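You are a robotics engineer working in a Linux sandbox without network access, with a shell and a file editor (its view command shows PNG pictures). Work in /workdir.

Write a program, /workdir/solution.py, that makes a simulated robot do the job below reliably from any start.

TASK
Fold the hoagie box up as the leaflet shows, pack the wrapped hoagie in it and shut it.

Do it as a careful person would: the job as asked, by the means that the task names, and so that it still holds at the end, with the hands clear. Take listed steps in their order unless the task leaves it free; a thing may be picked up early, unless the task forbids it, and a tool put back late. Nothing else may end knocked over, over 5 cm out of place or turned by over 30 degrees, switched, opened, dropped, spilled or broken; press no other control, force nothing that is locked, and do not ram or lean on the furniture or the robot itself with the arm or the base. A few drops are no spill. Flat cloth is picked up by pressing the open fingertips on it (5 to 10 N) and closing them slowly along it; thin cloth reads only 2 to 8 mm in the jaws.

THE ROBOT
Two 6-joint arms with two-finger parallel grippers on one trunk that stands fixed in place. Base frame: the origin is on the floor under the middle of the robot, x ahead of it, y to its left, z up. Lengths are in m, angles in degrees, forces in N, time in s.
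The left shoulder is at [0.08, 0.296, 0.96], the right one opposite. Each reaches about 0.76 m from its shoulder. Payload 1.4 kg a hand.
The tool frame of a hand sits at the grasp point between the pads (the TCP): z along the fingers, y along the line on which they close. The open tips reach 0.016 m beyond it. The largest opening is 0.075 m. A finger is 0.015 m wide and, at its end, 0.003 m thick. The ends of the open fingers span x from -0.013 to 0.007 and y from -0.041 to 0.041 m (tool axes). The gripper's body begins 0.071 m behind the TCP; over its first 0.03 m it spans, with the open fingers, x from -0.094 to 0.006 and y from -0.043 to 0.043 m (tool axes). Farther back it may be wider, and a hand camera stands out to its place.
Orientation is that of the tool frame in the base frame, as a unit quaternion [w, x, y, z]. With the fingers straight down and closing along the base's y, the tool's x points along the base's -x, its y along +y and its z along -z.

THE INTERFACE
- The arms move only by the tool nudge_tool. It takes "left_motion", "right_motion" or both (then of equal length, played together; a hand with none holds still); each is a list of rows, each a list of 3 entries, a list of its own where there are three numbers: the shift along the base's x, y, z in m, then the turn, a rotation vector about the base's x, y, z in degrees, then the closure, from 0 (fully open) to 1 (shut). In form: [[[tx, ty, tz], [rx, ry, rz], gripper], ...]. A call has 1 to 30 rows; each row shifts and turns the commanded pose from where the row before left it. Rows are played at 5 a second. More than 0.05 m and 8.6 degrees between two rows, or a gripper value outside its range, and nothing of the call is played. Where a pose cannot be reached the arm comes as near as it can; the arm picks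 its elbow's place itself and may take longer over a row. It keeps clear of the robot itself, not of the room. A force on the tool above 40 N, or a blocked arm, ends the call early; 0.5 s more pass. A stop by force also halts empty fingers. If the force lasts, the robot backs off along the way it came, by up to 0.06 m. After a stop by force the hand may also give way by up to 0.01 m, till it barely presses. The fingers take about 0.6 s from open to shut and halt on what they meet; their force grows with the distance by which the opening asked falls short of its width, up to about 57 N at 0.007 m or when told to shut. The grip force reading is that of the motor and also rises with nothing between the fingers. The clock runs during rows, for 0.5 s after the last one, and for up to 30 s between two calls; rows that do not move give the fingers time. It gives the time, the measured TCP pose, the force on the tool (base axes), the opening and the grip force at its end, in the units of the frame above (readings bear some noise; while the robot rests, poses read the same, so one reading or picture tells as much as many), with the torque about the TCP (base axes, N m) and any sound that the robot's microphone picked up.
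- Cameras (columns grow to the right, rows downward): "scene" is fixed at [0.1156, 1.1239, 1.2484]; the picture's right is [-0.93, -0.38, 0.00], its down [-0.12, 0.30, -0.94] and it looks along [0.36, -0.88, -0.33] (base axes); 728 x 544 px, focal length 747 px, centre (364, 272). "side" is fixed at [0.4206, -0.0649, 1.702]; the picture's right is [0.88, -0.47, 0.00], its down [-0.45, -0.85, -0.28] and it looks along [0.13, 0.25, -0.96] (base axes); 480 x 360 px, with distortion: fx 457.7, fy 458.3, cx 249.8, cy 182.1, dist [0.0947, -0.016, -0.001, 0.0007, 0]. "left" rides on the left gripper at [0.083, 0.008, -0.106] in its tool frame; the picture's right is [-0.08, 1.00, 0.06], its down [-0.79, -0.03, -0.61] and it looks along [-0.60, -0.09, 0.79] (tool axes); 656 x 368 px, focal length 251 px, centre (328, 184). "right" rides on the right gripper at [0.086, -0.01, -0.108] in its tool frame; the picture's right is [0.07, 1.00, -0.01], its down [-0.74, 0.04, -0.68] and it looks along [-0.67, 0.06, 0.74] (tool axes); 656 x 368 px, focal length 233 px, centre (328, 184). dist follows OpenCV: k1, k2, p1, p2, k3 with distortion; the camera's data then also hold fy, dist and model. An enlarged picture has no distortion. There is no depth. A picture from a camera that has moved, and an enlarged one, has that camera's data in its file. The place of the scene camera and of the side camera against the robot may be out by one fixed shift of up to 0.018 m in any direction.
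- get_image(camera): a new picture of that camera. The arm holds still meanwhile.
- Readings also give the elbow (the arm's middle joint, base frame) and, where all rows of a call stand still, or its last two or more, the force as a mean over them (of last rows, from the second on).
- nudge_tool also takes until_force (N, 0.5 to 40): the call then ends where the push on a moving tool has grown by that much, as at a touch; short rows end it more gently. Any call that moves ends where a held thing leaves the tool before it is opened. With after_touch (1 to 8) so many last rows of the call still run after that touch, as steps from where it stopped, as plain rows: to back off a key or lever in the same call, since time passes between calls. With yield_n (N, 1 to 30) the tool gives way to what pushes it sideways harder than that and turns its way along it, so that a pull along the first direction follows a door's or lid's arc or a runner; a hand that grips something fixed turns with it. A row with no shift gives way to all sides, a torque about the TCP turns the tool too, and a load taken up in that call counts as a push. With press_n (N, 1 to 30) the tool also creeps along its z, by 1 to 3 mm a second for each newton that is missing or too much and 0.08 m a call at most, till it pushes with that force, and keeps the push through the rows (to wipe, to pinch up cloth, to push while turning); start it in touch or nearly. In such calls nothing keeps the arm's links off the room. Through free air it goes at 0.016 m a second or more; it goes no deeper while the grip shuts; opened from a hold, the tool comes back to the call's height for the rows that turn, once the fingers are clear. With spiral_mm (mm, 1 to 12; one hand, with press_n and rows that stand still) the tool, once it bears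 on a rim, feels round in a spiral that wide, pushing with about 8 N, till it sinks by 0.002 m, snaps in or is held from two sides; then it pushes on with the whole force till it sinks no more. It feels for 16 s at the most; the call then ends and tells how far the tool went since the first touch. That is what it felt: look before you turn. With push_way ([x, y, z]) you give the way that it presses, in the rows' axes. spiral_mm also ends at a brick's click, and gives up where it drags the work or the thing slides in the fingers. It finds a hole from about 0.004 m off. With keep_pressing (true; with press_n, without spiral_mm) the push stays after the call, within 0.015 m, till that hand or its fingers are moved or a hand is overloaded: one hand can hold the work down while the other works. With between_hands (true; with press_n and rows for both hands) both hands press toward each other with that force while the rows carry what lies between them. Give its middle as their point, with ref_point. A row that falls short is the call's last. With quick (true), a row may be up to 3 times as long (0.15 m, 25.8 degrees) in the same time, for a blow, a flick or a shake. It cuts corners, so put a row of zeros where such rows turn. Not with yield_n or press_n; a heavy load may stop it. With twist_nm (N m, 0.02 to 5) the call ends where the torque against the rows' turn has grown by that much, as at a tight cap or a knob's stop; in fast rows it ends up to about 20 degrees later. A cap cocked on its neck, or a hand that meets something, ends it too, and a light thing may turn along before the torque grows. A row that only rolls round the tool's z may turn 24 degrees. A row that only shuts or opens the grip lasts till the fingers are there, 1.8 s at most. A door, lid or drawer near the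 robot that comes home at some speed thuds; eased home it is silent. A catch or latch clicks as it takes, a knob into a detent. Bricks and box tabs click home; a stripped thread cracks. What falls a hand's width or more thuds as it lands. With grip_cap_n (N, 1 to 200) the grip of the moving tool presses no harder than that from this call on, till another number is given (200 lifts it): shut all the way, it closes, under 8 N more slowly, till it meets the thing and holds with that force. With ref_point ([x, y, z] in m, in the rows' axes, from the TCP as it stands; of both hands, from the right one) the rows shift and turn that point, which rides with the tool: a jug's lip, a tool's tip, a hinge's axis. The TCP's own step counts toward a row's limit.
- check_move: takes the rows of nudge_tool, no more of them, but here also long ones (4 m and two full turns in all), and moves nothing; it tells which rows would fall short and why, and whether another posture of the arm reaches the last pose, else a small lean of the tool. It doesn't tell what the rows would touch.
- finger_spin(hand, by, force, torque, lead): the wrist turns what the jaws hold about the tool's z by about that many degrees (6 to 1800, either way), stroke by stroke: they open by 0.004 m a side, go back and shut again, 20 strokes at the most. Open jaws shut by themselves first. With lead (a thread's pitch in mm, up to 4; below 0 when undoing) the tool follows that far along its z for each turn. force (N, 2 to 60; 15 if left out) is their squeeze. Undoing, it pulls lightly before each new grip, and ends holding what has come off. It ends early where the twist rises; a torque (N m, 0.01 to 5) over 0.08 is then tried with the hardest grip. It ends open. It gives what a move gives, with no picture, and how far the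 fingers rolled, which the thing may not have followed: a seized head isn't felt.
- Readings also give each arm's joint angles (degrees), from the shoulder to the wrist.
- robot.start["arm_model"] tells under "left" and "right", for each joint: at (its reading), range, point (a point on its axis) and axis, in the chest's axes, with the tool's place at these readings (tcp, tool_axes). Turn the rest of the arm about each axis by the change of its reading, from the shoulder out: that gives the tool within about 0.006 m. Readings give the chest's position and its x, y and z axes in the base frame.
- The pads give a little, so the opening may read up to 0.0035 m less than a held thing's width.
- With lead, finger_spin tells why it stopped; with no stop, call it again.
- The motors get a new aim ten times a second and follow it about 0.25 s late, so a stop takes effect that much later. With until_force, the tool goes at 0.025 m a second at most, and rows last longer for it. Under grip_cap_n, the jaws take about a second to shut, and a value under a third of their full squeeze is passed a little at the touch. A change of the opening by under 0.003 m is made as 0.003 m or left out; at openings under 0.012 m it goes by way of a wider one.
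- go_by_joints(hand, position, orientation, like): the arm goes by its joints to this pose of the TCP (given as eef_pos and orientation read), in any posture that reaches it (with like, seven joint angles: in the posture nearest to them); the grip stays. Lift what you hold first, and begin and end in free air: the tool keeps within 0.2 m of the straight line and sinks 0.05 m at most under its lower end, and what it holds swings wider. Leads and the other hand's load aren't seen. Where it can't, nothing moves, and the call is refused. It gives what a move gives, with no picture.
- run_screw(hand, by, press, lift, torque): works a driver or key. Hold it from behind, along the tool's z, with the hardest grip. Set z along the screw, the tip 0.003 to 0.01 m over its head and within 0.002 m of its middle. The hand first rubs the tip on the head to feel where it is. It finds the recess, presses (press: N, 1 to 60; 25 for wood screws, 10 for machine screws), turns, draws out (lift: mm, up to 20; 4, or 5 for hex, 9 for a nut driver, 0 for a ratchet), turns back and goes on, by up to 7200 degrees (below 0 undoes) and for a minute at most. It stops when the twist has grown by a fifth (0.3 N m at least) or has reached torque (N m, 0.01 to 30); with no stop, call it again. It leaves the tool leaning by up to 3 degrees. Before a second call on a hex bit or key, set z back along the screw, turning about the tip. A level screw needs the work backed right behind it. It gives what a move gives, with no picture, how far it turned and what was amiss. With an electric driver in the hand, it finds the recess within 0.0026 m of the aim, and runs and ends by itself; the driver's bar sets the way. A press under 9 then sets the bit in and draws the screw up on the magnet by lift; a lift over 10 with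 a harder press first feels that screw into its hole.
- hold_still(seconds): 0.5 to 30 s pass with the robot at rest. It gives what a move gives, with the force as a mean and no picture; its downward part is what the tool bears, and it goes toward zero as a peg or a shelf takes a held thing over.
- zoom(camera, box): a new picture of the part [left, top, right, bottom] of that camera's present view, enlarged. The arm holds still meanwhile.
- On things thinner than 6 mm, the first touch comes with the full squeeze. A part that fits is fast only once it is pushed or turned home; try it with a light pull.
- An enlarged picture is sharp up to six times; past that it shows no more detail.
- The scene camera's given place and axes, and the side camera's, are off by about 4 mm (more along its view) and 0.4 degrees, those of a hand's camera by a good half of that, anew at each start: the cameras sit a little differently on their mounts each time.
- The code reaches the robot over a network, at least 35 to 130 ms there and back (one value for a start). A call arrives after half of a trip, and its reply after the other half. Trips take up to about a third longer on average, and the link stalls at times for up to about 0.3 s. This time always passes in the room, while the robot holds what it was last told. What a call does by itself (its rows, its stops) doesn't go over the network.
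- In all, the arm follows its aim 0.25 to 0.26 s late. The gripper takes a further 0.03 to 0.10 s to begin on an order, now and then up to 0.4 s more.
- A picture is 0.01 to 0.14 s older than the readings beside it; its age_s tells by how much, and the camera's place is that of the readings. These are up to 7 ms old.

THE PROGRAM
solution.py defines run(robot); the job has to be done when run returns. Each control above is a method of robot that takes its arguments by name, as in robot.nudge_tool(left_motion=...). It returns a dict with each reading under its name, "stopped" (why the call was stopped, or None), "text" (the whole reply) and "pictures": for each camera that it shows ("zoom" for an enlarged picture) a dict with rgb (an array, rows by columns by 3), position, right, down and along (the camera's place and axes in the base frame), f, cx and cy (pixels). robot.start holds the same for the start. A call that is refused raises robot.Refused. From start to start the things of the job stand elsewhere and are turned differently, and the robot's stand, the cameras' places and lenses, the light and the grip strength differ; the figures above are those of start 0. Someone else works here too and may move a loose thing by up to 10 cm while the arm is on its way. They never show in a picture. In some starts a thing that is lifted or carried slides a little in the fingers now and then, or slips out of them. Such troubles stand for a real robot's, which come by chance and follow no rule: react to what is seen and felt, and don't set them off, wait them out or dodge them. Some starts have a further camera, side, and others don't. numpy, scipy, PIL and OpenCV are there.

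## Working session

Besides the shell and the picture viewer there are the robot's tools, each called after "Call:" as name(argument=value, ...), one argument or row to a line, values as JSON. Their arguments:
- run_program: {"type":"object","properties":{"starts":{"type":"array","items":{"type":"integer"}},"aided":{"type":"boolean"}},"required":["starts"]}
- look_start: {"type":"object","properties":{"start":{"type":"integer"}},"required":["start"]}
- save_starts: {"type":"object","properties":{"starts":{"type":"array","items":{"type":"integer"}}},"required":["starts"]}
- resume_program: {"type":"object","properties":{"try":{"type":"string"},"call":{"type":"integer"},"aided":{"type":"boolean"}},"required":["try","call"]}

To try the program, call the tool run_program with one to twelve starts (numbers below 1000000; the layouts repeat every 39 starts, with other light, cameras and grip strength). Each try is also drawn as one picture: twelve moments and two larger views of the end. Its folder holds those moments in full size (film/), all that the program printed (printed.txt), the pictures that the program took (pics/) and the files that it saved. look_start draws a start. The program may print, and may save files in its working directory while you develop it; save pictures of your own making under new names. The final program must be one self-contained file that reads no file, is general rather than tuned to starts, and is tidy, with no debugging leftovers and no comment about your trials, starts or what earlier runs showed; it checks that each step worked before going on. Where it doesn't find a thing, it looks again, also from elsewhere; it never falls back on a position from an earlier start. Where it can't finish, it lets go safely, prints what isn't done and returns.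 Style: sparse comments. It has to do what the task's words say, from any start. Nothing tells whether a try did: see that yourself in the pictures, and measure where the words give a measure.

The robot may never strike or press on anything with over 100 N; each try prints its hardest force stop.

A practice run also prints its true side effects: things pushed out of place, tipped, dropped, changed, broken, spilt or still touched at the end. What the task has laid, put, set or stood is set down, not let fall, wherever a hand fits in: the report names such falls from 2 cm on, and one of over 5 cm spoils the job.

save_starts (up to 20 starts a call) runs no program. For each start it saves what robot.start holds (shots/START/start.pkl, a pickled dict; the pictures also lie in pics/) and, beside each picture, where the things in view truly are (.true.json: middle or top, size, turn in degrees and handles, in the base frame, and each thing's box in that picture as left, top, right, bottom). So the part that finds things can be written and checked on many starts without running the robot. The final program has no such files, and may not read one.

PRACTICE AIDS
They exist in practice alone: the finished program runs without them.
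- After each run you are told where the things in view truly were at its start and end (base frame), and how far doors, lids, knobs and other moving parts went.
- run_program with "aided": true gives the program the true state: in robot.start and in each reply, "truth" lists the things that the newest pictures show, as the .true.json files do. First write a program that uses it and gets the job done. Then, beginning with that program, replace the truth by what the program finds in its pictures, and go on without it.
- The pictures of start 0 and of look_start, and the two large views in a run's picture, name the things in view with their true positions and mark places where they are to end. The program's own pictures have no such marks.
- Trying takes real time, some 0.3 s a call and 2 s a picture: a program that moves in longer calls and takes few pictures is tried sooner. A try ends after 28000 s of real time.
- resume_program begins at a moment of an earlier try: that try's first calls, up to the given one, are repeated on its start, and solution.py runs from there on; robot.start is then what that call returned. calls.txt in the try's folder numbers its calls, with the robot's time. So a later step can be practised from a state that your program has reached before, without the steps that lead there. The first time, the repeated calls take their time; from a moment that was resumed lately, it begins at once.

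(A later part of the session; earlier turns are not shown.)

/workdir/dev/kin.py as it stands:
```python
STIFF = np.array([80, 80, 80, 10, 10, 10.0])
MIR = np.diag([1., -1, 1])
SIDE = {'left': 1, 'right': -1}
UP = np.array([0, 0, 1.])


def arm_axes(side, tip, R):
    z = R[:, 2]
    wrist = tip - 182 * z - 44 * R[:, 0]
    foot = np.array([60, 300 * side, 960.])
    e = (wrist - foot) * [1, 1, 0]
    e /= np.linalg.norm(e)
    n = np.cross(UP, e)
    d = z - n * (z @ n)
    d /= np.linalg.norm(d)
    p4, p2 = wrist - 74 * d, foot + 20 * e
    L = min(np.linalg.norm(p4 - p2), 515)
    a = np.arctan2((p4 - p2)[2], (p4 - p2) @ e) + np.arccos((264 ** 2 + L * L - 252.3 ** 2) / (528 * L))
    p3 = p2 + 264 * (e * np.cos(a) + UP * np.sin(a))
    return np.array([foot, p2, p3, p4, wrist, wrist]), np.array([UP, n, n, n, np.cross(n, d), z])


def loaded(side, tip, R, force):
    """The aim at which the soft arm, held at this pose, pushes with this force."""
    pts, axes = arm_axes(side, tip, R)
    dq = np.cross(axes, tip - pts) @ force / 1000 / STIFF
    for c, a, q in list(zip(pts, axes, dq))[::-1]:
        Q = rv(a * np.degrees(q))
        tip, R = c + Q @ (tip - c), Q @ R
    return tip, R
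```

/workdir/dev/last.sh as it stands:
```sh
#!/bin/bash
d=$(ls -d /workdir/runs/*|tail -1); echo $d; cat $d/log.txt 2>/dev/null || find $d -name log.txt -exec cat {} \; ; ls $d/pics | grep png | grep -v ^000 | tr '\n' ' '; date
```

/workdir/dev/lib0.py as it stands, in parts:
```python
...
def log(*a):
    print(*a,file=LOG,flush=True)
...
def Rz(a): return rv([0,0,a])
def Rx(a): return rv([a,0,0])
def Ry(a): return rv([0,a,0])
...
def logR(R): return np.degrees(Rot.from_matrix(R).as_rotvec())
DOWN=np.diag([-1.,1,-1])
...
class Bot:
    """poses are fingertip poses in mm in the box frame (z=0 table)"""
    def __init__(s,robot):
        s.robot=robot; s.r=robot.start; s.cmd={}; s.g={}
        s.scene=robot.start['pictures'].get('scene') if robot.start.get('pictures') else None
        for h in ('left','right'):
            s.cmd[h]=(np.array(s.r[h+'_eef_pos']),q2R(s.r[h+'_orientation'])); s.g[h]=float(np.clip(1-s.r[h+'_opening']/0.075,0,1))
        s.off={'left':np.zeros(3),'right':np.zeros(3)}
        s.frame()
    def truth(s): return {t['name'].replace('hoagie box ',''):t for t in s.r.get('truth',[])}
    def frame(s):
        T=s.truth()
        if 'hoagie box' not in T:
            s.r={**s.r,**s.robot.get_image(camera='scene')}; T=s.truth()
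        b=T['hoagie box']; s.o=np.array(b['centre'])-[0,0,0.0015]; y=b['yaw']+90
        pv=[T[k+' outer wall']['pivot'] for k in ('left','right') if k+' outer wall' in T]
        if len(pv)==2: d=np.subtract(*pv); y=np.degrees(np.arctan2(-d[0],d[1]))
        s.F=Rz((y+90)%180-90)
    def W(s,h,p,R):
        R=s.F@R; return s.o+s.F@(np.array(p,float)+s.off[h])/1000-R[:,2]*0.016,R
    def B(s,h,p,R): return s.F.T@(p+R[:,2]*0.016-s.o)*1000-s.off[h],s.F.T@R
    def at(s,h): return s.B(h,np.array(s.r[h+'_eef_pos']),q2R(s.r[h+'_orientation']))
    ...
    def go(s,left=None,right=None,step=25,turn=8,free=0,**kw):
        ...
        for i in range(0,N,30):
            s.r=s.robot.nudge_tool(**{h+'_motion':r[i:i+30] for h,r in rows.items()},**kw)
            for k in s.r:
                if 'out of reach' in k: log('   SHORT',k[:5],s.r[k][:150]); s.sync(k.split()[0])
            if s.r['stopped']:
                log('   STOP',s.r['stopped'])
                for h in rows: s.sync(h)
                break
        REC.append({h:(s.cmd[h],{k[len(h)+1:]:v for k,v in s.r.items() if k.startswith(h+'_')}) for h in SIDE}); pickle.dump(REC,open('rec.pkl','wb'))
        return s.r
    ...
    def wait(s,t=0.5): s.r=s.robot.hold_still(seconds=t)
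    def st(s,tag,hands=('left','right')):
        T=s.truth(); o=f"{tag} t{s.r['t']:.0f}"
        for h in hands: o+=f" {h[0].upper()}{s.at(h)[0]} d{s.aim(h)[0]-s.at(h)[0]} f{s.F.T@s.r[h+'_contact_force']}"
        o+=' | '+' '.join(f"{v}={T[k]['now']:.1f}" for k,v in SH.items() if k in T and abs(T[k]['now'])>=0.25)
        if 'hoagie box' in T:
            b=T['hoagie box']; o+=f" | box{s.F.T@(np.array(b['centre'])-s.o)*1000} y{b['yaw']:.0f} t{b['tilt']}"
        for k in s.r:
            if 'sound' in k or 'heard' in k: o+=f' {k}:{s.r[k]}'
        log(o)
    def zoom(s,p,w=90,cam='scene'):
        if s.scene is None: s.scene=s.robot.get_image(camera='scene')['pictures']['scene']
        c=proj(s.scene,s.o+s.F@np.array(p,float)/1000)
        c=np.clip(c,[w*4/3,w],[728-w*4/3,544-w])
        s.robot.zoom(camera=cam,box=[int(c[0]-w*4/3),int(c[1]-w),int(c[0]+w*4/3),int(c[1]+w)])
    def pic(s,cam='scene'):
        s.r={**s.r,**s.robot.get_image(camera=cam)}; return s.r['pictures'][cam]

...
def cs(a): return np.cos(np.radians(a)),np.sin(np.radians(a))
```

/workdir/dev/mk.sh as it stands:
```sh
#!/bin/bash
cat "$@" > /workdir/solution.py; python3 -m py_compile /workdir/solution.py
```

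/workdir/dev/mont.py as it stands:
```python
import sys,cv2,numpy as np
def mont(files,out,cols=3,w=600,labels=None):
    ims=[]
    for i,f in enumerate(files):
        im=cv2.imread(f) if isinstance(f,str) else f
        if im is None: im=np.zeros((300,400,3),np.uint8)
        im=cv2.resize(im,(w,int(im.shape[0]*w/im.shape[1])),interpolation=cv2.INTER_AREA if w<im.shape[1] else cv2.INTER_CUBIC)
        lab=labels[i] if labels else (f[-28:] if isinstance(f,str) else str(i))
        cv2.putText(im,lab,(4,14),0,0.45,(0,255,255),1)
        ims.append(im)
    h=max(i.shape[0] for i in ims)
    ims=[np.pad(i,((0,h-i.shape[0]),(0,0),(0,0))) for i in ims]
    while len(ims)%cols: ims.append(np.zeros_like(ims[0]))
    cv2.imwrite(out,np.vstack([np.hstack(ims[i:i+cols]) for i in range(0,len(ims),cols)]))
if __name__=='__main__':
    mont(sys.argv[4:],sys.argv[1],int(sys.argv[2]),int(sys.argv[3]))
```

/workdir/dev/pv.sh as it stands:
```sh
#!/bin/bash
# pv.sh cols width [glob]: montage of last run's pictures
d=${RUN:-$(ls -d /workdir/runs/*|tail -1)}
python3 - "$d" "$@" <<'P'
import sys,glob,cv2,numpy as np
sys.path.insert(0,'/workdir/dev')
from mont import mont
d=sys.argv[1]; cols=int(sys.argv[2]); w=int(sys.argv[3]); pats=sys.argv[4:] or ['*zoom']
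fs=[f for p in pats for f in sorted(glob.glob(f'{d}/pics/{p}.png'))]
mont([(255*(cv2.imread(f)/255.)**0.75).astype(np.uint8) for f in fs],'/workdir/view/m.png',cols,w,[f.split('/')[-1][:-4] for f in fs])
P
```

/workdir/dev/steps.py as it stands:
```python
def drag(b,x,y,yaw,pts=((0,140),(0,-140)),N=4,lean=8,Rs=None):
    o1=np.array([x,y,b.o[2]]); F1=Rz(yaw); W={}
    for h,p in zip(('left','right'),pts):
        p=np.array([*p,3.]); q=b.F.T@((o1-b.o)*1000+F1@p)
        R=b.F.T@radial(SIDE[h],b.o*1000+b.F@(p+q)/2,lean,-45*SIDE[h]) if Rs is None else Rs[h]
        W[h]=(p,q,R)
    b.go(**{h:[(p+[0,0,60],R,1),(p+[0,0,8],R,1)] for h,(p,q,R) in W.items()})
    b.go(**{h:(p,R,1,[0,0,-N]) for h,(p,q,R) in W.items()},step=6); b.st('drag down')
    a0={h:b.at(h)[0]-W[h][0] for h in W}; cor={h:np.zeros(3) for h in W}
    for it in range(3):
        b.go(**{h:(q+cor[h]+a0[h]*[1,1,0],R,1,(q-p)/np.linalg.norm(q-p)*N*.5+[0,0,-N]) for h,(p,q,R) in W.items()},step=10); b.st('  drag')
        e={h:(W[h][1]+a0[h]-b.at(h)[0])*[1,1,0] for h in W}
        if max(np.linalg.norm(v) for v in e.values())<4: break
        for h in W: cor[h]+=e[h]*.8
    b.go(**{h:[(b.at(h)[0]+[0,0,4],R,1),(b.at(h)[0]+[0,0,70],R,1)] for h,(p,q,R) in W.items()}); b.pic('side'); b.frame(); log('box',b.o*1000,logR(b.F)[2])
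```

View /workdir/runs/025_start10/film.png

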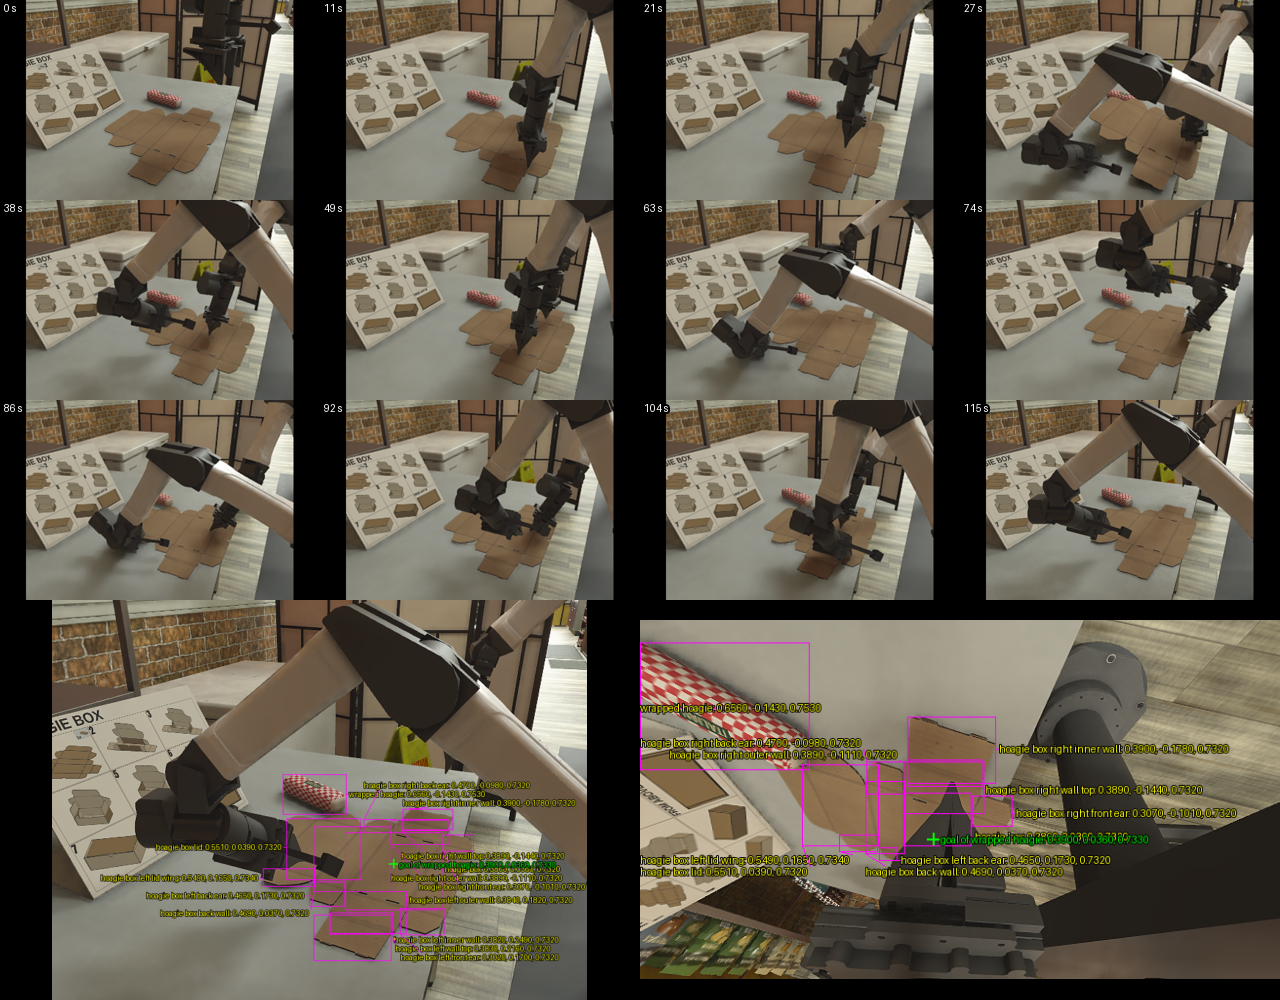

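```bash
cd /workdir && cat dev/dry.py dev/model.py; python3 -c "
import json;d=json.load(open('shots/10/pics/000_side.true.json'));print(d if isinstance(d,dict) and len(str(d))<1500 else str(d)[:1500])"
```

```text
"""dry run: python3 dev/dry.py x y yaw func files...  (b.hint(angles) sets the box state)"""
import sys,os; sys.path.insert(0,'/workdir/dev'); os.chdir('/tmp')
import model as M, numpy as np
from scipy.spatial import cKDTree
x,y,yaw=map(float,sys.argv[1:4]); G={}
exec(''.join(open('/workdir/dev/'+f).read() for f in ['lib0.py','kin.py']+sys.argv[5:]),G)
Bot=G['Bot']; rv,logR=G['rv'],G['logR']
class Dry(Bot):
    def __init__(s):
        s.o=np.array([x,y,.735]); s.F=M.Rz(yaw); s.A={}; s.g={'left':0,'right':0}; s.r={}; s.n=0; s.seen=set()
        s.P={'left':(np.array([-80,200,220.]),M.DOWN),'right':(np.array([-80,-200,220.]),M.DOWN)}
    def hint(s,**A): s.A.update(A)
    def at(s,h): return s.P[h]
    aim=at
    def frame(s): pass
    def pic(s,*a): pass
    def zoom(s,*a): pass
    def wait(s,*a): pass
    def st(s,*a): pass
    def truth(s): return {}
    def go(s,left=None,right=None,**kw):
        import inspect; ln=inspect.stack()[1]; ways={h:w if isinstance(w,list) else [w] for h,w in (('left',left),('right',right)) if w is not None}
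        s.n+=1; T=M.frames(s.A); W={}
        for i in range(max(map(len,ways.values()))):
            P0=dict(s.P); g0=dict(s.g); Fo={}
            for h,w in ways.items():
                p,R,*g=w[min(i,len(w)-1)]; s.P[h]=(np.array(p,float),R); s.g[h]=g[0] if g else s.g[h]; Fo[h]=g[1] if len(g)>1 else None
            for t in (.34,.67,1):
                H={}
                def warn(k,v):
                    if k not in W or v<W[k][0]: W[k]=(v,i+t)
                for h in s.P:
                    p=P0[h][0]+t*(s.P[h][0]-P0[h][0]); R=rv(t*logR(s.P[h][1]@P0[h][1].T))@P0[h][1]; H[h]=M.hand(p,R,g0[h]+t*(s.g[h]-g0[h]))
                    if h not in ways: continue
                    pw,Rw=s.o*1000+s.F@p,s.F@R; sd=G['SIDE'][h]; c=h[0].upper()
                    if Fo[h] is not None and t==1: pw,Rw=G['loaded'](sd,pw,Rw,s.F@np.array(Fo[h],float))
                    k=M.ik(sd,pw,Rw)
                    if k['L']>505: warn(c+' reach',515-k['L'])
                    if k['pts']:
                        for j,lim in ((3,83),(4,68),(5,112),(2,168)):
                            if abs(k['j'][j])>lim: warn(f'{c} j{j+1}',-abs(k['j'][j]))
                        A=M.arm([(q-s.o*1000)@s.F for q in k['pts']])
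                        for pn in ('Lid','T','lw','rw'):
                            d=(M.pdist(A[:,:3],pn,T)-A[:,3]).min()
                            if d<5: warn(f'{c} arm/{pn}',d)
                    for part,P in M.hand(pw,Rw,s.g[h]).items():
                        d=np.hypot(np.maximum(P[:,0]-150,0),np.maximum(P[:,2]-893,0)).min()
                        if d<20: warn(f'{c} {part}/stand',d)
                    for part,P in H[h].items():
                        Q=P if part[0]!='f' else P[np.linalg.norm(P-p,axis=1)>62]
                        if Q[:,2].min()<7: warn(f'{c} {part}/table',Q[:,2].min())
                        if part[0]!='f' or kw.get('free'):
                            for pn in M.PAN:
                                d=M.pdist(P,pn,T).min()
                                if d<5: warn(f'{c} {part}/{pn}',d)
                a,b=[np.vstack(list(H[k].values())) for k in H]; d=cKDTree(a).query(b[::5],distance_upper_bound=30)[0].min()
                if d<15: warn('hands',d)
        if W: print(s.n,ln.function,ln.lineno-OFF,' '.join(f'[{k} {v[0]:.0f} @{v[1]:.1f}]' for k,v in W.items()))
OFF=sum(len(open('/workdir/dev/'+f).readlines()) for f in ['lib0.py','kin.py']+sys.argv[5:-1])
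b=Dry(); eval(sys.argv[4],G,{'b':b})
import numpy as np, cv2
from scipy.spatial.transform import Rotation as Rot
from scipy.spatial import cKDTree
np.set_printoptions(precision=1,suppress=True,linewidth=200)
def rv(v): return Rot.from_rotvec(np.radians(v)).as_matrix()
def Rz(a): return rv([0,0,a])
def Rx(a): return rv([a,0,0])
def Ry(a): return rv([0,a,0])
DOWN=np.diag([-1.,1,-1])
MIR=np.diag([1.,-1,1])
def mirror(p,R): return MIR@np.array(p,float),MIR@R@MIR
def ik(side,tip,R):
    """tip in base frame mm (chest z=960). returns dict of joints and elbow/wrist points or None"""
    z=R[:,2]; Wp=np.array(tip,float)-182*z-44*R[:,0]
    d=Wp[:2]-[60,300*side]; a=np.arctan2(d[1],d[0]); e=np.array([np.cos(a),np.sin(a),0]); n=np.array([-e[1],e[0],0])
    j5=np.degrees(np.arcsin(z@n)); pit=np.arctan2(z@e,-z[2])   # 0 = down, + = outwards
    dirv=e*np.sin(pit)-np.array([0,0,1])*np.cos(pit)
    P4=Wp-74*dirv; S=np.array([60,300*side,960.])+20*e
    r=(P4-S)@e; h=P4[2]-S[2]; L=np.hypot(r,h)
    if L>515: return dict(ok=False,L=L,j=[np.nan]*6,pts=None)
    a1=np.arctan2(h,r)+np.arccos((264**2+L*L-252.3**2)/(2*264*L)); E=S+264*(e*np.cos(a1)+np.array([0,0,1])*np.sin(a1))
    f=P4-E; a2=np.arctan2(f[2],f@e)
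    j2=90-np.degrees(a1); j3=np.degrees(a1-a2)+13.8; j4=90-np.degrees(pit)+np.degrees(a2)-13.8
    x0=-(e*np.cos(pit)+np.array([0,0,1])*np.sin(pit)); y0=np.cross(z,x0)
    j6=np.degrees(np.arctan2(R[:,0]@y0,R[:,0]@x0))
    j=[np.degrees(a),j2,j3,j4,j5,j6]
    ok=abs(j4)<86 and abs(j5)<86 and abs(j6)<116 and j3<173 and j2<116
    return dict(ok=ok,L=L,j=np.array(j),pts=(S,E,P4,Wp))
def grid(lo,hi,s=4):
    ax=[np.linspace(a,b,max(2,int((b-a)/s)+1)) for a,b in zip(lo,hi)]
    G=np.stack(np.meshgrid(*ax,indexing='ij'),-1).reshape(-1,3)
    return G[((G==lo)|(G==hi)).any(1)]
def _finger():
    P=[]
    for h in np.arange(0,85,2.):
        x0=np.interp(h,[0,8,17,40,55,66,77,78,85],[-7,-9,-15,-38,-57,-94,-94,-44,-44]); t=np.interp(h,[0,22,60,85],[3,6,22,22])
        for x in np.linspace(x0,6,int((6-x0)/3)+2): P+=[(x,0,-h),(x,t,-h)]
        for y in np.linspace(0,t,int(t/3)+2): P+=[(x0,y,-h),(6,y,-h)]
    return np.array(P)
FING=_finger()
def cyl(c,r,h0,h1,s=5):
    return np.array([(c+r*np.cos(a),r*np.sin(a),-h) for h in np.arange(h0,h1,s) for a in np.arange(0,6.28,s/r)])
BODY=np.vstack([grid([-94,-43,-101],[6,43,-84]),grid([-94,-15,-125],[-74,15,-101]),cyl(-44,30,100,215)])
CAM=np.vstack([grid([-15,-5,-133],[75,5,-123]),grid([70,-15,-140],[104,15,-106])])
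def hand(p,R,g):
    o=37.5*(1-g); T=lambda P:P@R.T+np.array(p,float)
    return {'f+':T(FING+[0,o,0]),'f-':T((FING+[0,o,0])*[1,-1,1]),'body':T(BODY),'cam':T(CAM)}
def arm(pts,s=8):
    out=[]
    for a,b,r in ((pts[1],pts[2],38),(pts[2],pts[3],36)):
        for t in np.linspace(0,1,int(np.linalg.norm(b-a)/s)+2): out.append((*(a+(b-a)*t),r))
    return np.array(out)
# panels: name -> (parent, pivot(u,v), axis(u,v), polygon in flat coordinates)
PAN={'base':(None,None,None,[(-52.5,-115.7),(52.5,-115.7),(52.5,115.7),(-52.5,115.7)]),
 'F':('base',(-52.5,0),(0,1),[(-52.5,-112.4),(-52.5,112.4),(-113.5,112.4),(-113.5,-112.4)]),
 'B':('base',(52.5,0),(0,-1),[(52.5,-112.4),(113.6,-112.4),(113.6,112.4),(52.5,112.4)]),
 'Lid':('B',(113.6,0),(0,-1),[(113.6,-104.8),(215.1,-104.8),(215.1,104.8),(113.6,104.8)]),
 'T':('Lid',(215.1,0),(0,-1),[(215.1,-100),(255,-100),(269.5,-85),(269.5,85),(255,100),(215.1,100)])}
for c,s in (('l',1),('r',-1)):
    m=lambda P:[(u,v*s) for u,v in P]
    ear=[(55,112.4),(111,112.4),(111,136),(94.5,160.5),(55,160.5)]
    PAN[c+'fe']=('F',(0,112.4*s),(s,0),m([(-u,v) for u,v in ear])); PAN[c+'be']=('B',(0,112.4*s),(s,0),m(ear))
    PAN[c+'w']=('Lid',(0,104.8*s),(s,0),m([(115,104.8),(208,104.8),(190,156),(157,156),(138,146),(123,128)]))
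    PAN[c+'o']=('base',(0,115.7*s),(s,0),m([(-53,115.7),(53,115.7),(53,176.8),(-53,176.8)]))
    PAN[c+'t']=(c+'o',(0,176.8*s),(s,0),m([(-50,176.8),(50,176.8),(50,183.5),(-50,183.5)]))
    PAN[c+'i']=(c+'t',(0,183.5*s),(s,0),m([(-50,183.5),(50,183.5),(47,244),(-47,244)]))
def frames(A):
    T={'base':(np.eye(3),np.zeros(3))}
    for k,(par,piv,ax,_) in PAN.items():
        if par is None: continue
        R=rv(np.array([*ax,0.])*A.get(k,0)); c=np.array([*piv,1.5]); R0,t0=T[par]; T[k]=(R0@R,R0@(c-R@c)+t0)
    return T
def pdist(P,k,T):
    R,t=T[k]; Q=(P-t)@R; poly=np.array(PAN[k][3],float); e=np.roll(poly,-1,0)-poly
    d=Q[:,None,:2]-poly; s=np.clip((d*e).sum(-1)/(e*e).sum(-1),0,1); dd=np.linalg.norm(d-s[...,None]*e,axis=-1).min(1)
    cr=e[:,0]*d[...,1]-e[:,1]*d[...,0]; ins=(cr>=0).all(1)|(cr<=0).all(1); dd[ins]=0
    return np.hypot(dd,np.maximum(abs(Q[:,2]-1.5)-1.5,0))
def check(A,left=None,right=None,centre=(430,0,740),yaw=0,lim=8,tag=''):
    T=frames(A); out=[]; H={}; F=Rz(yaw); AR={}
    for nm,side,q in (('L',1,left),('R',-1,right)):
        if q is None: continue
        p,R,g=q; H[nm]=h=hand(p,R,g); k=ik(side,F@np.array(p,float)+centre,F@R)
        o=f"{nm}:"+('' if k['ok'] else 'IK!')+f"L{k['L']:.0f} j456{np.array(k['j'][3:]).round().astype(int) if k['pts'] else ''}"
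        if k['pts']: AR[nm]=arm([(x-centre)@F for x in k['pts']])
        for part,P in h.items():
            if P[:,2].min()<(lim if part[0]!='f' else -1): o+=f" {part}/table{P[:,2].min():.0f}"
            W=P@F.T+centre; st=np.hypot(np.maximum(W[:,0]-150,0),np.maximum(W[:,2]-893,0)).min()
            if st<45: o+=f" {part}/stand{st:.0f}"
            for pn in PAN:
                d=pdist(P,pn,T).min()
                if d<lim: o+=f" {part}/{pn}{d:.0f}"
        if nm in AR:
            for pn in ('Lid','T','lw','rw'):
                d=(pdist(AR[nm][:,:3],pn,T)-AR[nm][:,3]).min()
                if d<lim: o+=f" arm/{pn}{d:.0f}"
        out.append(o)
    if len(H)==2:
        a,b=[np.vstack(list(H[k].values())) for k in 'LR']; d=cKDTree(a).query(b[::3])[0].min()
        if d<45: out.append(f'hands{d:.0f}')
    print(tag,' | '.join(out))
def draw(A,left=None,right=None,views=((-60,30),(0,90),(-90,0),(180,0)),sc=0.9,W=440,Hh=340):
    T=frames(A); ims=[]
    for az,el in views:
        d=np.array([np.cos(np.radians(az+180))*np.cos(np.radians(el)),np.sin(np.radians(az+180))*np.cos(np.radians(el)),np.sin(np.radians(el))])
        r=np.array([-np.sin(np.radians(az+180)),np.cos(np.radians(az+180)),0]); up=np.cross(d,r)
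        pr=lambda P:np.stack([W/2+sc*(P@r),Hh*(0.8-0.3*el/90)-sc*(P@up)],-1).astype(np.int32)
        im=np.full((Hh,W,3),255,np.uint8)
        for q,col in ((left,(200,120,60)),(right,(60,160,60))):
            if q is None: continue
            for P in hand(*q).values():
                x=pr(P); x=x[(x[:,0]>=0)&(x[:,0]<W)&(x[:,1]>=0)&(x[:,1]<Hh)]; im[x[:,1],x[:,0]]=col
        for k in PAN:
            R,t=T[k]; cv2.polylines(im,[pr(np.c_[np.array(PAN[k][3]),np.full(len(PAN[k][3]),1.5)]@R.T+t)],True,(0,0,200),1,cv2.LINE_AA)
        ims.append(im)
    return np.hstack(ims)
if __name__=='__main__':
    import pickle
    s=pickle.load(open('shots/12/start.pkl','rb'))
    for h,sd in (('left',1),('right',-1)):
        q=s[h+'_orientation']; R=Rot.from_quat([*q[1:],q[0]]).as_matrix(); print(ik(sd,np.array(s[h+'_eef_pos'])*1000+16*R[:,2],R)['j'],s[h+'_joint angles'])
    import json
    for p,q,o,j in json.load(open('runs/018_start10/poses.json')):
        R=Rot.from_quat([*q[1:],q[0]]).as_matrix(); print(ik(1,np.array(p)*1000+16*R[:,2],R)['j'],j)
{'time_s': 0.0, 'things': [{'name': 'hoagie box', 'centre': [0.439, 0.093, 0.732], 'size': [0.231, 0.105, 0.003], 'yaw': -92.0, 'tilt': 0, 'foot_top_z': [0.73, 0.733], 'box': [176, 185, 268, 294]}, {'name': 'wrapped hoagie', 'centre': [0.616, -0.139, 0.753], 'size': [0.18, 0.055, 0.045], 'yaw': -10.0, 'tilt': 0, 'foot_top_z': [0.73, 0.775], 'box': [307, 256, 391, 309]}, {'name': 'hoagie box inside', 'top': [0.443, 0.093, 0.733], 'size': [0.187, 0.078], 'yaw': -92.0}, {'name': 'hoagie box right front ear', 'centre': [0.353, -0.04, 0.732], 'handles': [[0.357, -0.057, 0.732]], 'moves': 'turns', 'axis': [-1.0, 0.03, 0.0], 'pivot': [0.352, -0.017, 0.732], 'now': -0.0, 'shut_open': [90.0, 0.0], 'box': [201, 293, 230, 317]}, {'name': 'hoagie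 box right inner wall', 'centre': [0.432, -0.12, 0.732], 'handles': [[0.432, -0.143, 0.732]], 'moves': 'turns', 'axis': [-1.0, 0.03, 0.0], 'pivot': [0.433, -0.09, 0.732], 'now': 0.0, 'shut_open': [90.0, 0.0], 'box': [274, 309, 297, 336]}, {'name': 'hoagie box right wall top', 'centre': [0.433, -0.087, 0.732], 'moves': 'turns', 'axis': [-1.0, 0.03, 0.0], 'pivot': [0.434, -0.084, 0.732], 'now': 0.0, 'shut_open': [90.0, 0.0]}, {'name': 'hoagie box right outer wall', 'centre': [0.435, -0.053, 0.732], 'moves': 'turns', 'axis': [-1.0, 0.03, 0.0], 'pivot': [0.436, -0.023, 0.732], 'now': 0.0, 'shut_open': [90.0, 0.0], 'box': [226, 269, 270, 302]}, {'name': 'hoagie box left front ear', 'centre': [0.362, 0.231, 0.732], 'handles': [[0.367, 0.248, 0.732]], '
```

```bash
cd /workdir
cat > dev/e10.py <<'E'
HOLD=Ry(-10)@Rx(15)@Rz(90)@DOWN
HOLD2=Ry(-28)@Rx(15)@Rz(90)@DOWN
def hold(b,h,p,R,N=15,up=50):
    p=np.array([*p,4.]); b.go(**{h:[(p+[0,0,up],R,1),(p+[0,0,12],R,1)]})
    b.go(**{h:[(p,R,1),(p,R,1,[0,0,-N])]},step=8); b.st('hold',[h])
def unhold(b,h,up=60):
    p,R=b.at(h); b.go(**{h:[(p+[0,0,2],R,1),(p+[0,0,up],R,1)]})
def turned(pose,c,Q): return (c+Q@(pose[0]-c),Q@pose[1],*pose[2:])
def wing(w,B=0,M=0,d=26,g=1):
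    c,s=cs(w); q=(np.array([172,104.8+d*c,1.5+d*s]),Rx(w-90)@DOWN,g)
    q=turned(q,np.array([52.5,0,1.5]),Ry(-B))
    return (*q,Ry(-B)@[0,0,M*1000/120])
def into(b,q,x,y,yaw):
    Q=b.F.T@Rz(yaw); return (b.F.T@([x,y,b.o[2]]-b.o)*1000+Q@q[0],Q@q[1],q[2])
def first(b,x,y,yaw):
    RP=Ry(10)@Rz(90)@DOWN; t=14; E=np.array([-67,0,0.])
    L=lambda v,g,z=0:turned((np.array([172,v,z]),Rx(-65)@DOWN,g),E,Ry(-t))
    b.go(right=[([-102,-30,60],RP,1),([-102,-30,8],RP,1)],left=[L(200,.3,40),L(180,.3)])
    b.go(right=([-102,-30,-10.5],RP,1),step=5); b.st('seesaw',['right'])
    b.go(left=[L(128,.3,-3)],step=15); b.st('around',['left'])
    b.go(left=[L(128,1,-3)]); b.st('shut'); log(b.r['left_opening'],b.r['left_gripper_force'])
    b.zoom([150,120,50],70)
    b.go(right=[([-102,-30,70],RP,1)]); b.st('rest',['left'])
    q=wing(30); q=(q[0]+[0,0,45],*q[1:])
    b.go(left=[q,into(b,q,x,y,yaw)]); b.st('carried',['left'])
    b.zoom([100,0,30],150)
    b.go(left=[into(b,wing(40),x,y,yaw)],step=12); b.pic('side'); b.frame(); log('box',b.o*1000,logR(b.F)[2]); b.st('down',['left'])
def fold(b):
    hold(b,'right',(-10,-30),HOLD,up=70)
    e=b.at('left')[0]-wing(40)[0]; log('e',e)
    W=lambda w,B,M=0:(lambda q:(q[0]+Ry(-B)@(e*[1,1,0]),*q[1:]))(wing(w,B,M))
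    for B in (30,60,90):
        b.go(left=[W(30,B-15,.3),W(30,B,.3)],step=15); b.st(f'B{B}',['left'])
    for B in (80,70,60,50,40,30,20,10):
        b.go(left=[W(30,B)],step=15); b.st(f'B{B}',['left'])
    for B in (20,30,40):
        b.go(left=[W(30,B)],step=15); b.st(f'B{B}',['left'])
    q=W(30,35); b.go(left=[q[:3],(*q[:2],0)]); b.st('open',[]); b.wait(3); b.st('open',[]); b.wait(15); b.st('open',[])
def run(robot):
    b=Bot(robot); b.pic('side'); b.frame()
    drag(b,0.325,0.06,8); drag(b,0.337,0.06,7)
    first(b,.41,.09,5); fold(b)
E
python3 dev/dry.py .345 .066 3.5 'first(b,.41,.09,5)' steps.py e10.py; python3 dev/dry.py .41 .09 5 'fold(b)' steps.py e10.py; dev/mk.sh dev/lib0.py dev/kin.py dev/steps.py dev/e10.py
```

```text
3 fold 33 [L f+/table -47 @2.0] [L body/table -52 @2.0] [L cam/table -71 @2.0] [L f-/table -30 @2.0]
4 fold 33 [L f+/table -107 @2.0] [L f-/table -96 @2.0] [L body/table -110 @2.0] [L cam/table -177 @2.0] [L j5 -76 @2.0]
5 fold 33 [L j5 -86 @2.0] [L f+/table -137 @2.0] [L f-/table -137 @2.0] [L body/table -137 @2.0] [L cam/table -235 @2.0] [L j4 -114 @2.0]
6 fold 35 [L j4 -101 @0.3] [L j5 -84 @0.3] [L f+/table -135 @0.3] [L f-/table -134 @0.3] [L body/table -135 @0.3] [L cam/table -231 @0.3]
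7 fold 35 [L j5 -82 @0.3] [L f+/table -127 @0.3] [L f-/table -123 @0.3] [L body/table -129 @0.3] [L cam/table -216 @0.3]
8 fold 35 [L j5 -78 @0.3] [L f+/table -116 @0.3] [L f-/table -108 @0.3] [L body/table -118 @0.3] [L cam/table -194 @0.3]
9 fold 35 [L j5 -74 @0.3] [L f+/table -101 @0.3] [L f-/table -90 @0.3] [L body/table -104 @0.3] [L cam/table -166 @0.3]
10 fold 35 [L j5 -70 @0.3] [L f+/table -83 @0.3] [L f-/table -69 @0.3] [L body/table -87 @0.3] [L cam/table -134 @0.3]
11 fold 35 [L f+/table -62 @0.3] [L f-/table -46 @0.3] [L body/table -67 @0.3] [L cam/table -97 @0.3]
12 fold 35 [L f+/table -39 @0.3] [L f-/table -21 @0.3] [L body/table -44 @0.3] [L cam/table -57 @0.3]
13 fold 35 [L f+/table -15 @0.3] [L f-/table 4 @0.3] [L body/table -21 @0.3] [L cam/table -15 @0.3]
14 fold 37 [L f+/table -24 @1.0] [L body/table -29 @1.0] [L cam/table -30 @1.0] [L f-/table -5 @1.0]
15 fold 37 [L f+/table -47 @1.0] [L f-/table -30 @1.0] [L body/table -52 @1.0] [L cam/table -71 @1.0]
16 fold 37 [L f+/table -69 @1.0] [L f-/table -54 @1.0] [L body/table -74 @1.0] [L cam/table -110 @1.0]
17 fold 38 [L f+/table -87 @2.0] [L f-/table -50 @0.3] [L body/table -70 @0.3] [L cam/table -103 @0.3]Traceback (most recent call last):
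  File "/workdir/dev/dry.py", line 60, in <module>
    b=Dry(); eval(sys.argv[4],G,{'b':b})
             ~~~~^^^^^^^^^^^^^^^^^^^^^^^
  File "<string>", line 1, in <module>
  File "<string>", line 164, in first
KeyError: 'left_opening'
```

Call:
run_program(
  starts=[10],
  aided=true,
)

```text
start 10: the program ran to its end; ended at 76 s after 44 calls; force stops 0; side effects: hoagie box is still touched; hoagie box left dust is still touched; picture: runs/026_start10/film.png
truly, at the start (base frame, m): hoagie box middle [0.439, 0.093, 0.732], turned -92.0 degrees; wrapped hoagie middle [0.616, -0.139, 0.753], turned -10.0 degrees; hoagie box inside top [0.443, 0.093, 0.733], turned -92.0 degrees; hoagie box right front ear middle [0.353, -0.04, 0.732], turned to -0.0 degrees (shut 90.0, open 0.0); hoagie box right inner wall middle [0.432, -0.12, 0.732], turned to 0.0 degrees (shut 90.0, open 0.0); hoagie box right wall top middle [0.433, -0.087, 0.732], turned to 0.0 degrees (shut 90.0, open 0.0); hoagie box right outer wall middle [0.435, -0.053, 0.732], turned to 0.0 degrees (shut 90.0, open 0.0); hoagie box left front ear middle [0.362, 0.231, 0.732], turned to -0.0 degrees (shut 90.0, open 0.0); hoagie box front wall middle [0.357, 0.096, 0.732], turned to -0.0 degrees (shut 90.0, open 0.0); hoagie box left outer wall middle [0.444, 0.24, 0.732], turned to -0.0 degrees (shut 90.0, open 0.0); hoagie box right back ear middle [0.516, -0.045, 0.732], turned to 0.0 degrees (shut 90.0, open 0.0); hoagie box left wall top middle [0.445, 0.273, 0.732], turned to 0.0 degrees (shut 90.0, open 0.0); hoagie box left inner wall middle [0.446, 0.307, 0.732], turned to 0.0 degrees (shut 90.0, open 0.0); hoagie box left back ear middle [0.525, 0.226, 0.732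], turned to 0.0 degrees (shut 90.0, open 0.0); hoagie box back wall middle [0.522, 0.09, 0.732], turned to -0.0 degrees (shut 90.0, open 0.0); hoagie box right lid wing middle [0.6, -0.039, 0.732], turned to 0.0 degrees (shut 90.0, open 0.0)
truly, at the end (base frame, m): hoagie box middle [0.388, 0.084, 0.732], turned -88.0 degrees; wrapped hoagie middle [0.616, -0.139, 0.753], turned -10.0 degrees; hoagie box inside top [0.392, 0.084, 0.733], turned -88.0 degrees; hoagie box left lid wing middle [0.528, 0.216, 0.795], turned to 15.6 degrees (shut 90.0, open 0.0); hoagie box front wall middle [0.305, 0.08, 0.732], turned to 1.3 degrees (shut 90.0, open 0.0); hoagie box left back ear middle [0.459, 0.223, 0.747], turned to 0.0 degrees (shut 90.0, open 0.0); hoagie box back wall middle [0.466, 0.087, 0.747], turned to 31.0 degrees (shut 90.0, open 0.0); hoagie box right outer wall middle [0.394, -0.062, 0.732], turned to 0.7 degrees (shut 90.0, open 0.0); hoagie box right front ear middle [0.312, -0.055, 0.733], turned to 1.4 degrees (shut 90.0, open 0.0); hoagie box right back ear middle [0.47, -0.048, 0.747], turned to 1.3 degrees (shut 90.0, open 0.0); hoagie box lid middle [0.536, 0.09, 0.789], turned to -0.0 degrees (shut 90.0, open 0.0); hoagie box right wall top middle [0.395, -0.096, 0.733], turned to 1.2 degrees (shut 90.0, open 0.0); hoagie box tuck flap middle [0.603, 0.093, 0.829], turned to -0.0 degrees (shut 90.0, open 0.0); hoagie box left outer wall middle [0.381, 0.23, 0.732], turned to 0.5 degrees (shut 90.0, open 0.0); hoagie box left wall top middle [0.38, 0.264, 0.732], turned to 0.1 degrees (shut 90.0, open 0.0); hoagie box right inner wall middle [0.397, -0.129, 0.734], turned to 1.3 degrees (shut 90.0, open 0.0)
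truly, parts that move: hoagie box right front ear turns from 90 (shut) to 0 (open) degrees: -0 at the start, -0 to 5 on the way, 1.4 at the end; hoagie box right inner wall turns from 90 (shut) to 0 (open) degrees: 0 at the start, 0 to 1.4 on the way, 1.3 at the end; hoagie box right wall top turns from 90 (shut) to 0 (open) degrees: 0 at the start, 0 to 1.7 on the way, 1.2 at the end; hoagie box right outer wall turns from 90 (shut) to 0 (open) degrees: 0 at the start, 0 to 5.2 on the way, 0.7 at the end; hoagie box left front ear turns from 90 (shut) to 0 (open) degrees: -0 at the start, -0 to 0.1 on the way, 0.1 at the end; hoagie box front wall turns from 90 (shut) to 0 (open) degrees: -0 at the start, -9.1 to 4.5 on the way, 1.3 at the end; hoagie box left outer wall turns from 90 (shut) to 0 (open) degrees: -0 at the start, -0 to 0.8 on the way, 0.5 at the end; hoagie box right back ear turns from 90 (shut) to 0 (open) degrees: 0 at the start, 0 to 1.4 on the way, 1.3 at the end
```

```bash
cd /workdir && dev/last.sh | grep -v 'drag' | cut -c1-230; dev/pv.sh 2 560
```

```text
/workdir/runs/026_start10
box [353.   69.  730.5] 1.2399747663126846
box [344.   65.  730.5] 4.45560283332631
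seesaw t26 R[-99.8 -25.8  -2.2] d[-2.2 -4.2 -8.3] f[-0.6 -1.8  4. ] | F=-2.5 | box[-2.   0.2 15.5] y-86 t13
around t27 L[163.2 128.7  51.8] d[ 2.4 -0.7  3.1] f[ 1.   1.  -0.5] | F=-2.5 | box[-2.   0.2 16.5] y-86 t14
shut t29 L[161.4 126.2  56. ] d[ 4.3  1.8 -1.1] f[1.1 1.4 1.3] R[-100.8  -26.1   -2.4] d[-1.2 -3.9 -8.1] f[0.4 0.1 4.4] | F=-9.1 B=0.4 Lid=7.8 lw=26.7 | box[-2.1 -0.8  8.5] y-86 t6
0.0021 53.8
rest t30 L[161.4 126.2  56. ] d[ 4.3  1.8 -1.1] f[-0.1  1.1 -0.1] | F=-1.2 B=1.7 Lid=6.2 lw=27.0 | box[-2.1 -0.8  7.5] y-86 t6
   SHORT left  row 5 (row 5: the arm can't take that pose from this posture; short by 0.02 m and 0.0 degrees)
carried t32 L[216.8 142.4  62.3] d[0. 0. 0.] f[-1.1  0.4  0.7] | F=-0.9 B=0.9 Lid=0.9 rfe=2.3 ro=3.8 rt=1.7 lw=25.0 | box[47.4 16.4 22.5] y-86 t8
   SHORT left  row 1 (row 1: the arm can't take that pose from this posture; short by 0.006 m and 1.0 degrees)
box [391.   86.  749.5] 3.996703475318925
down t33 L[168.  126.4  40.4] d[0. 0. 0.] f[-1.6 -0.9  0.6] | F=-0.9 B=0.9 Lid=1.0 rfe=3.1 ro=3.8 rt=1.7 lw=26.1 | box[0.  0.  1.5] y-86 t7
hold t38 R[-17.8 -32.1  -5.3] d[-37.2 -36.5 -41.3] f[ 2.7  2.  11. ] | F=2.2 B=4.3 Lid=-3.6 rfe=5.0 rbe=1.4 ro=5.2 rt=1.3 ri=1.4 lw=29.1 | box[ 1.1  0.9 -5.5] y-87 t6
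e [-2.   1.8 20. ]
B30 t40 L[145.4 125.8  63.2] d[-0.9 -1.4 18.3] f[ 5.4  0.2 -4.4] | F=4.4 B=19.9 Lid=5.8 rfe=1.4 rbe=1.4 ro=0.9 rt=1.3 ri=1.3 lw=33.2 | box[ -2.1  -0.9 -13.5] y-87 t4
B60 t42 L[ 95.2 127.1  97.2] d[-3.7 -3.4 15.3] f[ 3.   1.  -2.8] | F=4.5 B=47.1 Lid=6.6 rfe=1.4 rbe=1.4 ro=1.0 rt=1.3 lw=33.0 | box[ -5.    0.3 -13.5] y-86 t5
   SHORT left  row 6 (row 6: joint 4 at its end (1 is at the shoulder); short by 0.006 m and 3.0 degrees)
B90 t44 L[ 40.9 127.2 105.6] d[0. 0. 0.] f[ 1.7  2.  -0.8] | F=4.3 B=71.7 Lid=8.9 rfe=1.4 rbe=1.4 lo=0.8 ro=1.0 rt=1.3 lw=31.5 | box[ -5.9   1.4 -13.5] y-85 t4
B80 t45 L[ 49.8 127.8 108.4] d[10.3  1.3 11. ] f[ 0.7  0.2 -7.7] | F=4.5 B=68.9 Lid=5.5 rfe=1.4 rbe=1.4 lo=0.8 ro=1.0 rt=1.3 lw=31.0 | box[ -6.9   1.5 -13.5] y-85 t5
B70 t46 L[ 68.9 127.  105.9] d[11.6  2.1 10.4] f[-2.   0.4 -2.6] | F=3.8 B=61.3 Lid=3.8 rfe=1.4 rbe=1.4 lo=0.8 ro=1.1 rt=1.3 lw=30.9 | box[ -5.9   1.4 -13.5] y-85 t4
B60 t47 L[ 86.4 126.  102.4] d[13.6  3.1  7.4] f[-2.6 -0.8 -3.9] | F=2.5 B=55.9 Lid=0.9 rfe=1.4 rbe=1.4 lo=0.8 ro=1.5 rt=1.3 lw=30.4 | box[ -6.    0.4 -13.5] y-85 t3
B50 t48 L[105.5 125.   95.8] d[12.5  4.1  4.1] f[-2.  -2.3 -6.3] | F=1.9 B=48.4 rfe=1.5 rbe=1.4 lo=0.8 ro=1.8 rt=1.3 lw=30.2 | box[ -5.    0.3 -13.5] y-85 t2
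B40 t49 L[122.  123.3  85.6] d[12.1  5.8  1.4] f[-4.4 -0.6 -0.8] | F=1.4 B=41.5 Lid=-1.1 rfe=1.8 rbe=1.4 lo=0.8 ro=2.0 rt=1.3 lw=29.7 | box[ -4.    0.3 -13.5] y-86 t2
B30 t50 L[137.3 123.8  72.3] d[10.4  5.3 -0.8] f[-4.8 -2.7 -1.5] | F=1.4 B=34.4 Lid=-2.2 rfe=1.8 rbe=1.4 lo=0.8 ro=2.0 rt=1.3 lw=29.2 | box[ -3.1  -0.8 -13.5] y-86 t2
B20 t51 L[151.3 123.9  58.1] d[ 7.1  5.2 -4.2] f[-6.  -2.4  0. ] | F=1.4 B=27.2 Lid=-4.6 rfe=1.6 rbe=1.4 lo=0.8 ro=1.9 rt=1.3 ri=1.3 lw=29.2 | box[ -2.1  -0.9 -14.5] y-87 t2
B10 t52 L[160.4 122.9  41.1] d[ 5.5  6.2 -6.3] f[-0.7 -1.4 -1.9] | F=1.4 B=20.5 Lid=-6.7 rfe=1.4 rbe=1.4 lo=0.8 ro=1.0 rt=1.3 ri=1.3 lw=29.7 | box[ -2.1  -0.9 -15.5] y-87 t1
B20 t53 L[152.5 123.3  53.5] d[5.9 5.8 0.4] f[ 4.3  0.1 -2.6] | F=1.3 B=28.3 Lid=-5.6 rfe=1.4 rbe=1.3 lo=0.7 ro=0.8 rt=1.3 ri=1.3 lw=31.0 | box[ -2.1  -1.9 -17.5] y-88 t0
B30 t54 L[139.8 123.2  68.5] d[8.  5.9 3. ] f[ 4.2 -1.3 -4.4] | F=1.3 B=37.3 Lid=-5.2 rfe=1.4 rbe=1.3 lo=0.7 ro=0.8 rt=1.3 lw=31.5 | box[ -2.1  -1.9 -17.5] y-88 t0
B40 t56 L[124.2 123.7  81.7] d[9.9 5.4 5.3] f[ 2.5 -1.3 -4.7] | F=1.3 B=46.2 Lid=-4.9 rfe=1.4 rbe=1.3 lo=0.7 ro=0.8 rt=1.3 lw=31.4 | box[ -3.1  -0.8 -16.5] y-88 t0
open t57 | F=1.3 B=31.0 rfe=1.4 rbe=1.3 lo=0.5 ro=0.7 rt=1.2 ri=1.3 lw=15.6 | box[ -3.1  -1.8 -17.5] y-88 t0
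open t60 | F=1.3 B=31.0 rfe=1.4 rbe=1.3 lo=0.5 ro=0.7 rt=1.2 ri=1.3 lw=15.6 | box[ -3.1  -1.8 -17.5] y-88 t0
open t76 | F=1.3 B=31.0 rfe=1.4 rbe=1.3 lo=0.5 ro=0.7 rt=1.2 ri=1.3 lw=15.6 | box[ -3.1  -1.8 -17.5] y-88 t0
001_side.png 010_side.png 019_side.png 025_zoom.png 029_zoom.png 031_side.png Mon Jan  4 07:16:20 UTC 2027
```

View /workdir/view/m.png

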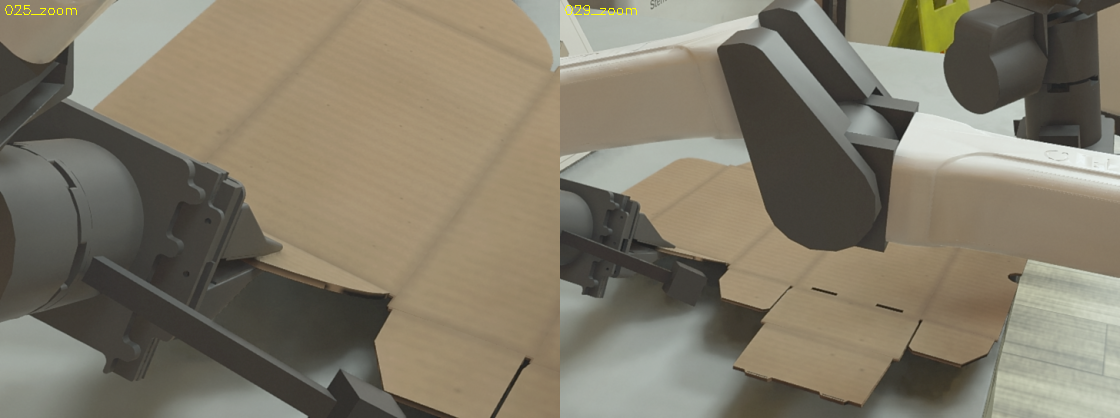

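```bash
cd /workdir && tail -4 runs/026_start10/calls.txt | cut -c1-200; cat dev/mk.sh
python3 - <<'E'
s=open('dev/lib0.py').read()
s=s.replace("""        s.frame()
    def truth""","""        s.z0=None
        if 'RESUME' in globals():
            s.z0=RESUME['z0']
            for h in SIDE: s.cmd[h]=tuple(map(np.array,RESUME[h][:2])); s.g[h]=RESUME[h][2]
        s.frame()
    def truth""")
s=s.replace("""        s.F=Rz((y+90)%180-90)""","""        s.F=Rz((y+90)%180-90)
        if s.z0 is None: s.z0=s.o[2]
        s.o[2]=s.z0""")
s=s.replace("""REC.append({h:(s.cmd[h],{k[len(h)+1:]:v for k,v in s.r.items() if k.startswith(h+'_')}) for h in SIDE});""","""REC.append({'t':s.r['t'],'z0':s.z0,**{h:(s.cmd[h],{k[len(h)+1:]:v for k,v in s.r.items() if k.startswith(h+'_')},s.g[h]) for h in SIDE}});""")
s=s.replace("""o=f"{tag} t{s.r['t']:.0f}\"""","""o=f"{tag} t{s.r['t']:.1f}\"""").replace("abs(T[k]['now'])>=0.25","abs(T[k]['now'])>=(1.5 if v!='Lid' else .2)")
s=s.replace("precision=1,suppress=True,linewidth=200","formatter={'float_kind':lambda x:'%.0f'%x},linewidth=200")
open('dev/lib0.py','w').write(s)
s=open('dev/dry.py').read()
s=s.replace("s.r={};","s.r=__import__('collections').defaultdict(float);")
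open('dev/dry.py','w').write(s)
E
cat > dev/res.py <<'E'
"""res.py run t files...: build solution.py to resume run (number) at the last call ending by robot time t; prints the call number"""
import sys,glob,pickle,re,numpy as np
d=glob.glob(f'/workdir/runs/{int(sys.argv[1]):03d}_*')[0]; t=float(sys.argv[2])
R=[r for r in pickle.load(open(d+'/rec.pkl','rb')) if r.get('t',0)<=t+.06][-1]
st={'z0':float(R.get('z0',.7305)),**{h:(R[h][0][0].tolist(),R[h][0][1].tolist(),R[h][2] if len(R[h])>2 else 1-R[h][1]['opening']/.075) for h in ('left','right')}}
open('/workdir/solution.py','w').write(f'RESUME={st!r}\n'+''.join(open('/workdir/dev/'+f).read() for f in ['lib0.py','kin.py']+sys.argv[3:]))
L=open(d+'/calls.txt').read().splitlines(); print(d.split('/')[-1])
best=min(L,key=lambda l:min([abs(float(x)-t) for x in re.findall(r'(\d+\.\d+) s',l)] or [1e9])); print(best[:100])
E
cat > dev/e11.py <<'E'
def wingpose(th,piv=52.5,r=124,v=95,yaw=10,M=0,steep=0,d=None):
    c,s=cs(th); lean=np.interp(th,[45,90,150],[60,55,48]); d=np.interp(th,[130,178],[6,1]) if d is None else d
    R=Rz(yaw*np.interp(th,[20,90],[1,0]))@Rx(-lean)@DOWN
    a=th+steep; f=M*1000/r/cs(steep)[0]*np.array([-cs(a)[1],0,cs(a)[0]])
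    return np.array([piv+r*c+d*s,v,1.5+r*s-d*c]),R,1,f
def run(robot):
    b=Bot(robot); b.pic('side'); b.frame(); L=lambda t,**k:wingpose(t,**{'v':110,**k})
    p,R=b.at('left'); b.go(left=[(p-R[:,2]*60,R,0),(p-R[:,2]*60,R,1),L(17,v=185),L(17)]); b.st('under',['left'])
    for t in (40,55,70,85,100,115):
        b.go(left=[L(t,M=.3)],step=15); b.st(f'up{t}',[])
    for t in (108,100,92,84,76,68,60,45):
        b.go(left=[L(t,M=.1)],step=15); b.st(f'dn{t}',[])
    b.go(left=[L(45,v=190),L(85,v=190),L(85,v=80,d=-6)]); b.st('front',[])
    for t in (50,40,30,20,10,3):
        b.go(left=[L(t,v=80,d=-6)],step=15); b.st(f'rev{t}',[])
    for t in (20,40,70):
        b.go(left=[L(t,v=80,d=-6)],step=15); b.st(f'rel{t}',[])
E
python3 dev/res.py 26 76 steps.py e11.py
```

```text
41 55.5 s nudge_tool
42 56.9 s nudge_tool
43 60.5 s hold_still
44 76.2 s hold_still
#!/bin/bash
cat "$@" > /workdir/solution.py; python3 -m py_compile /workdir/solution.py
026_start10
44 76.2 s hold_still
```

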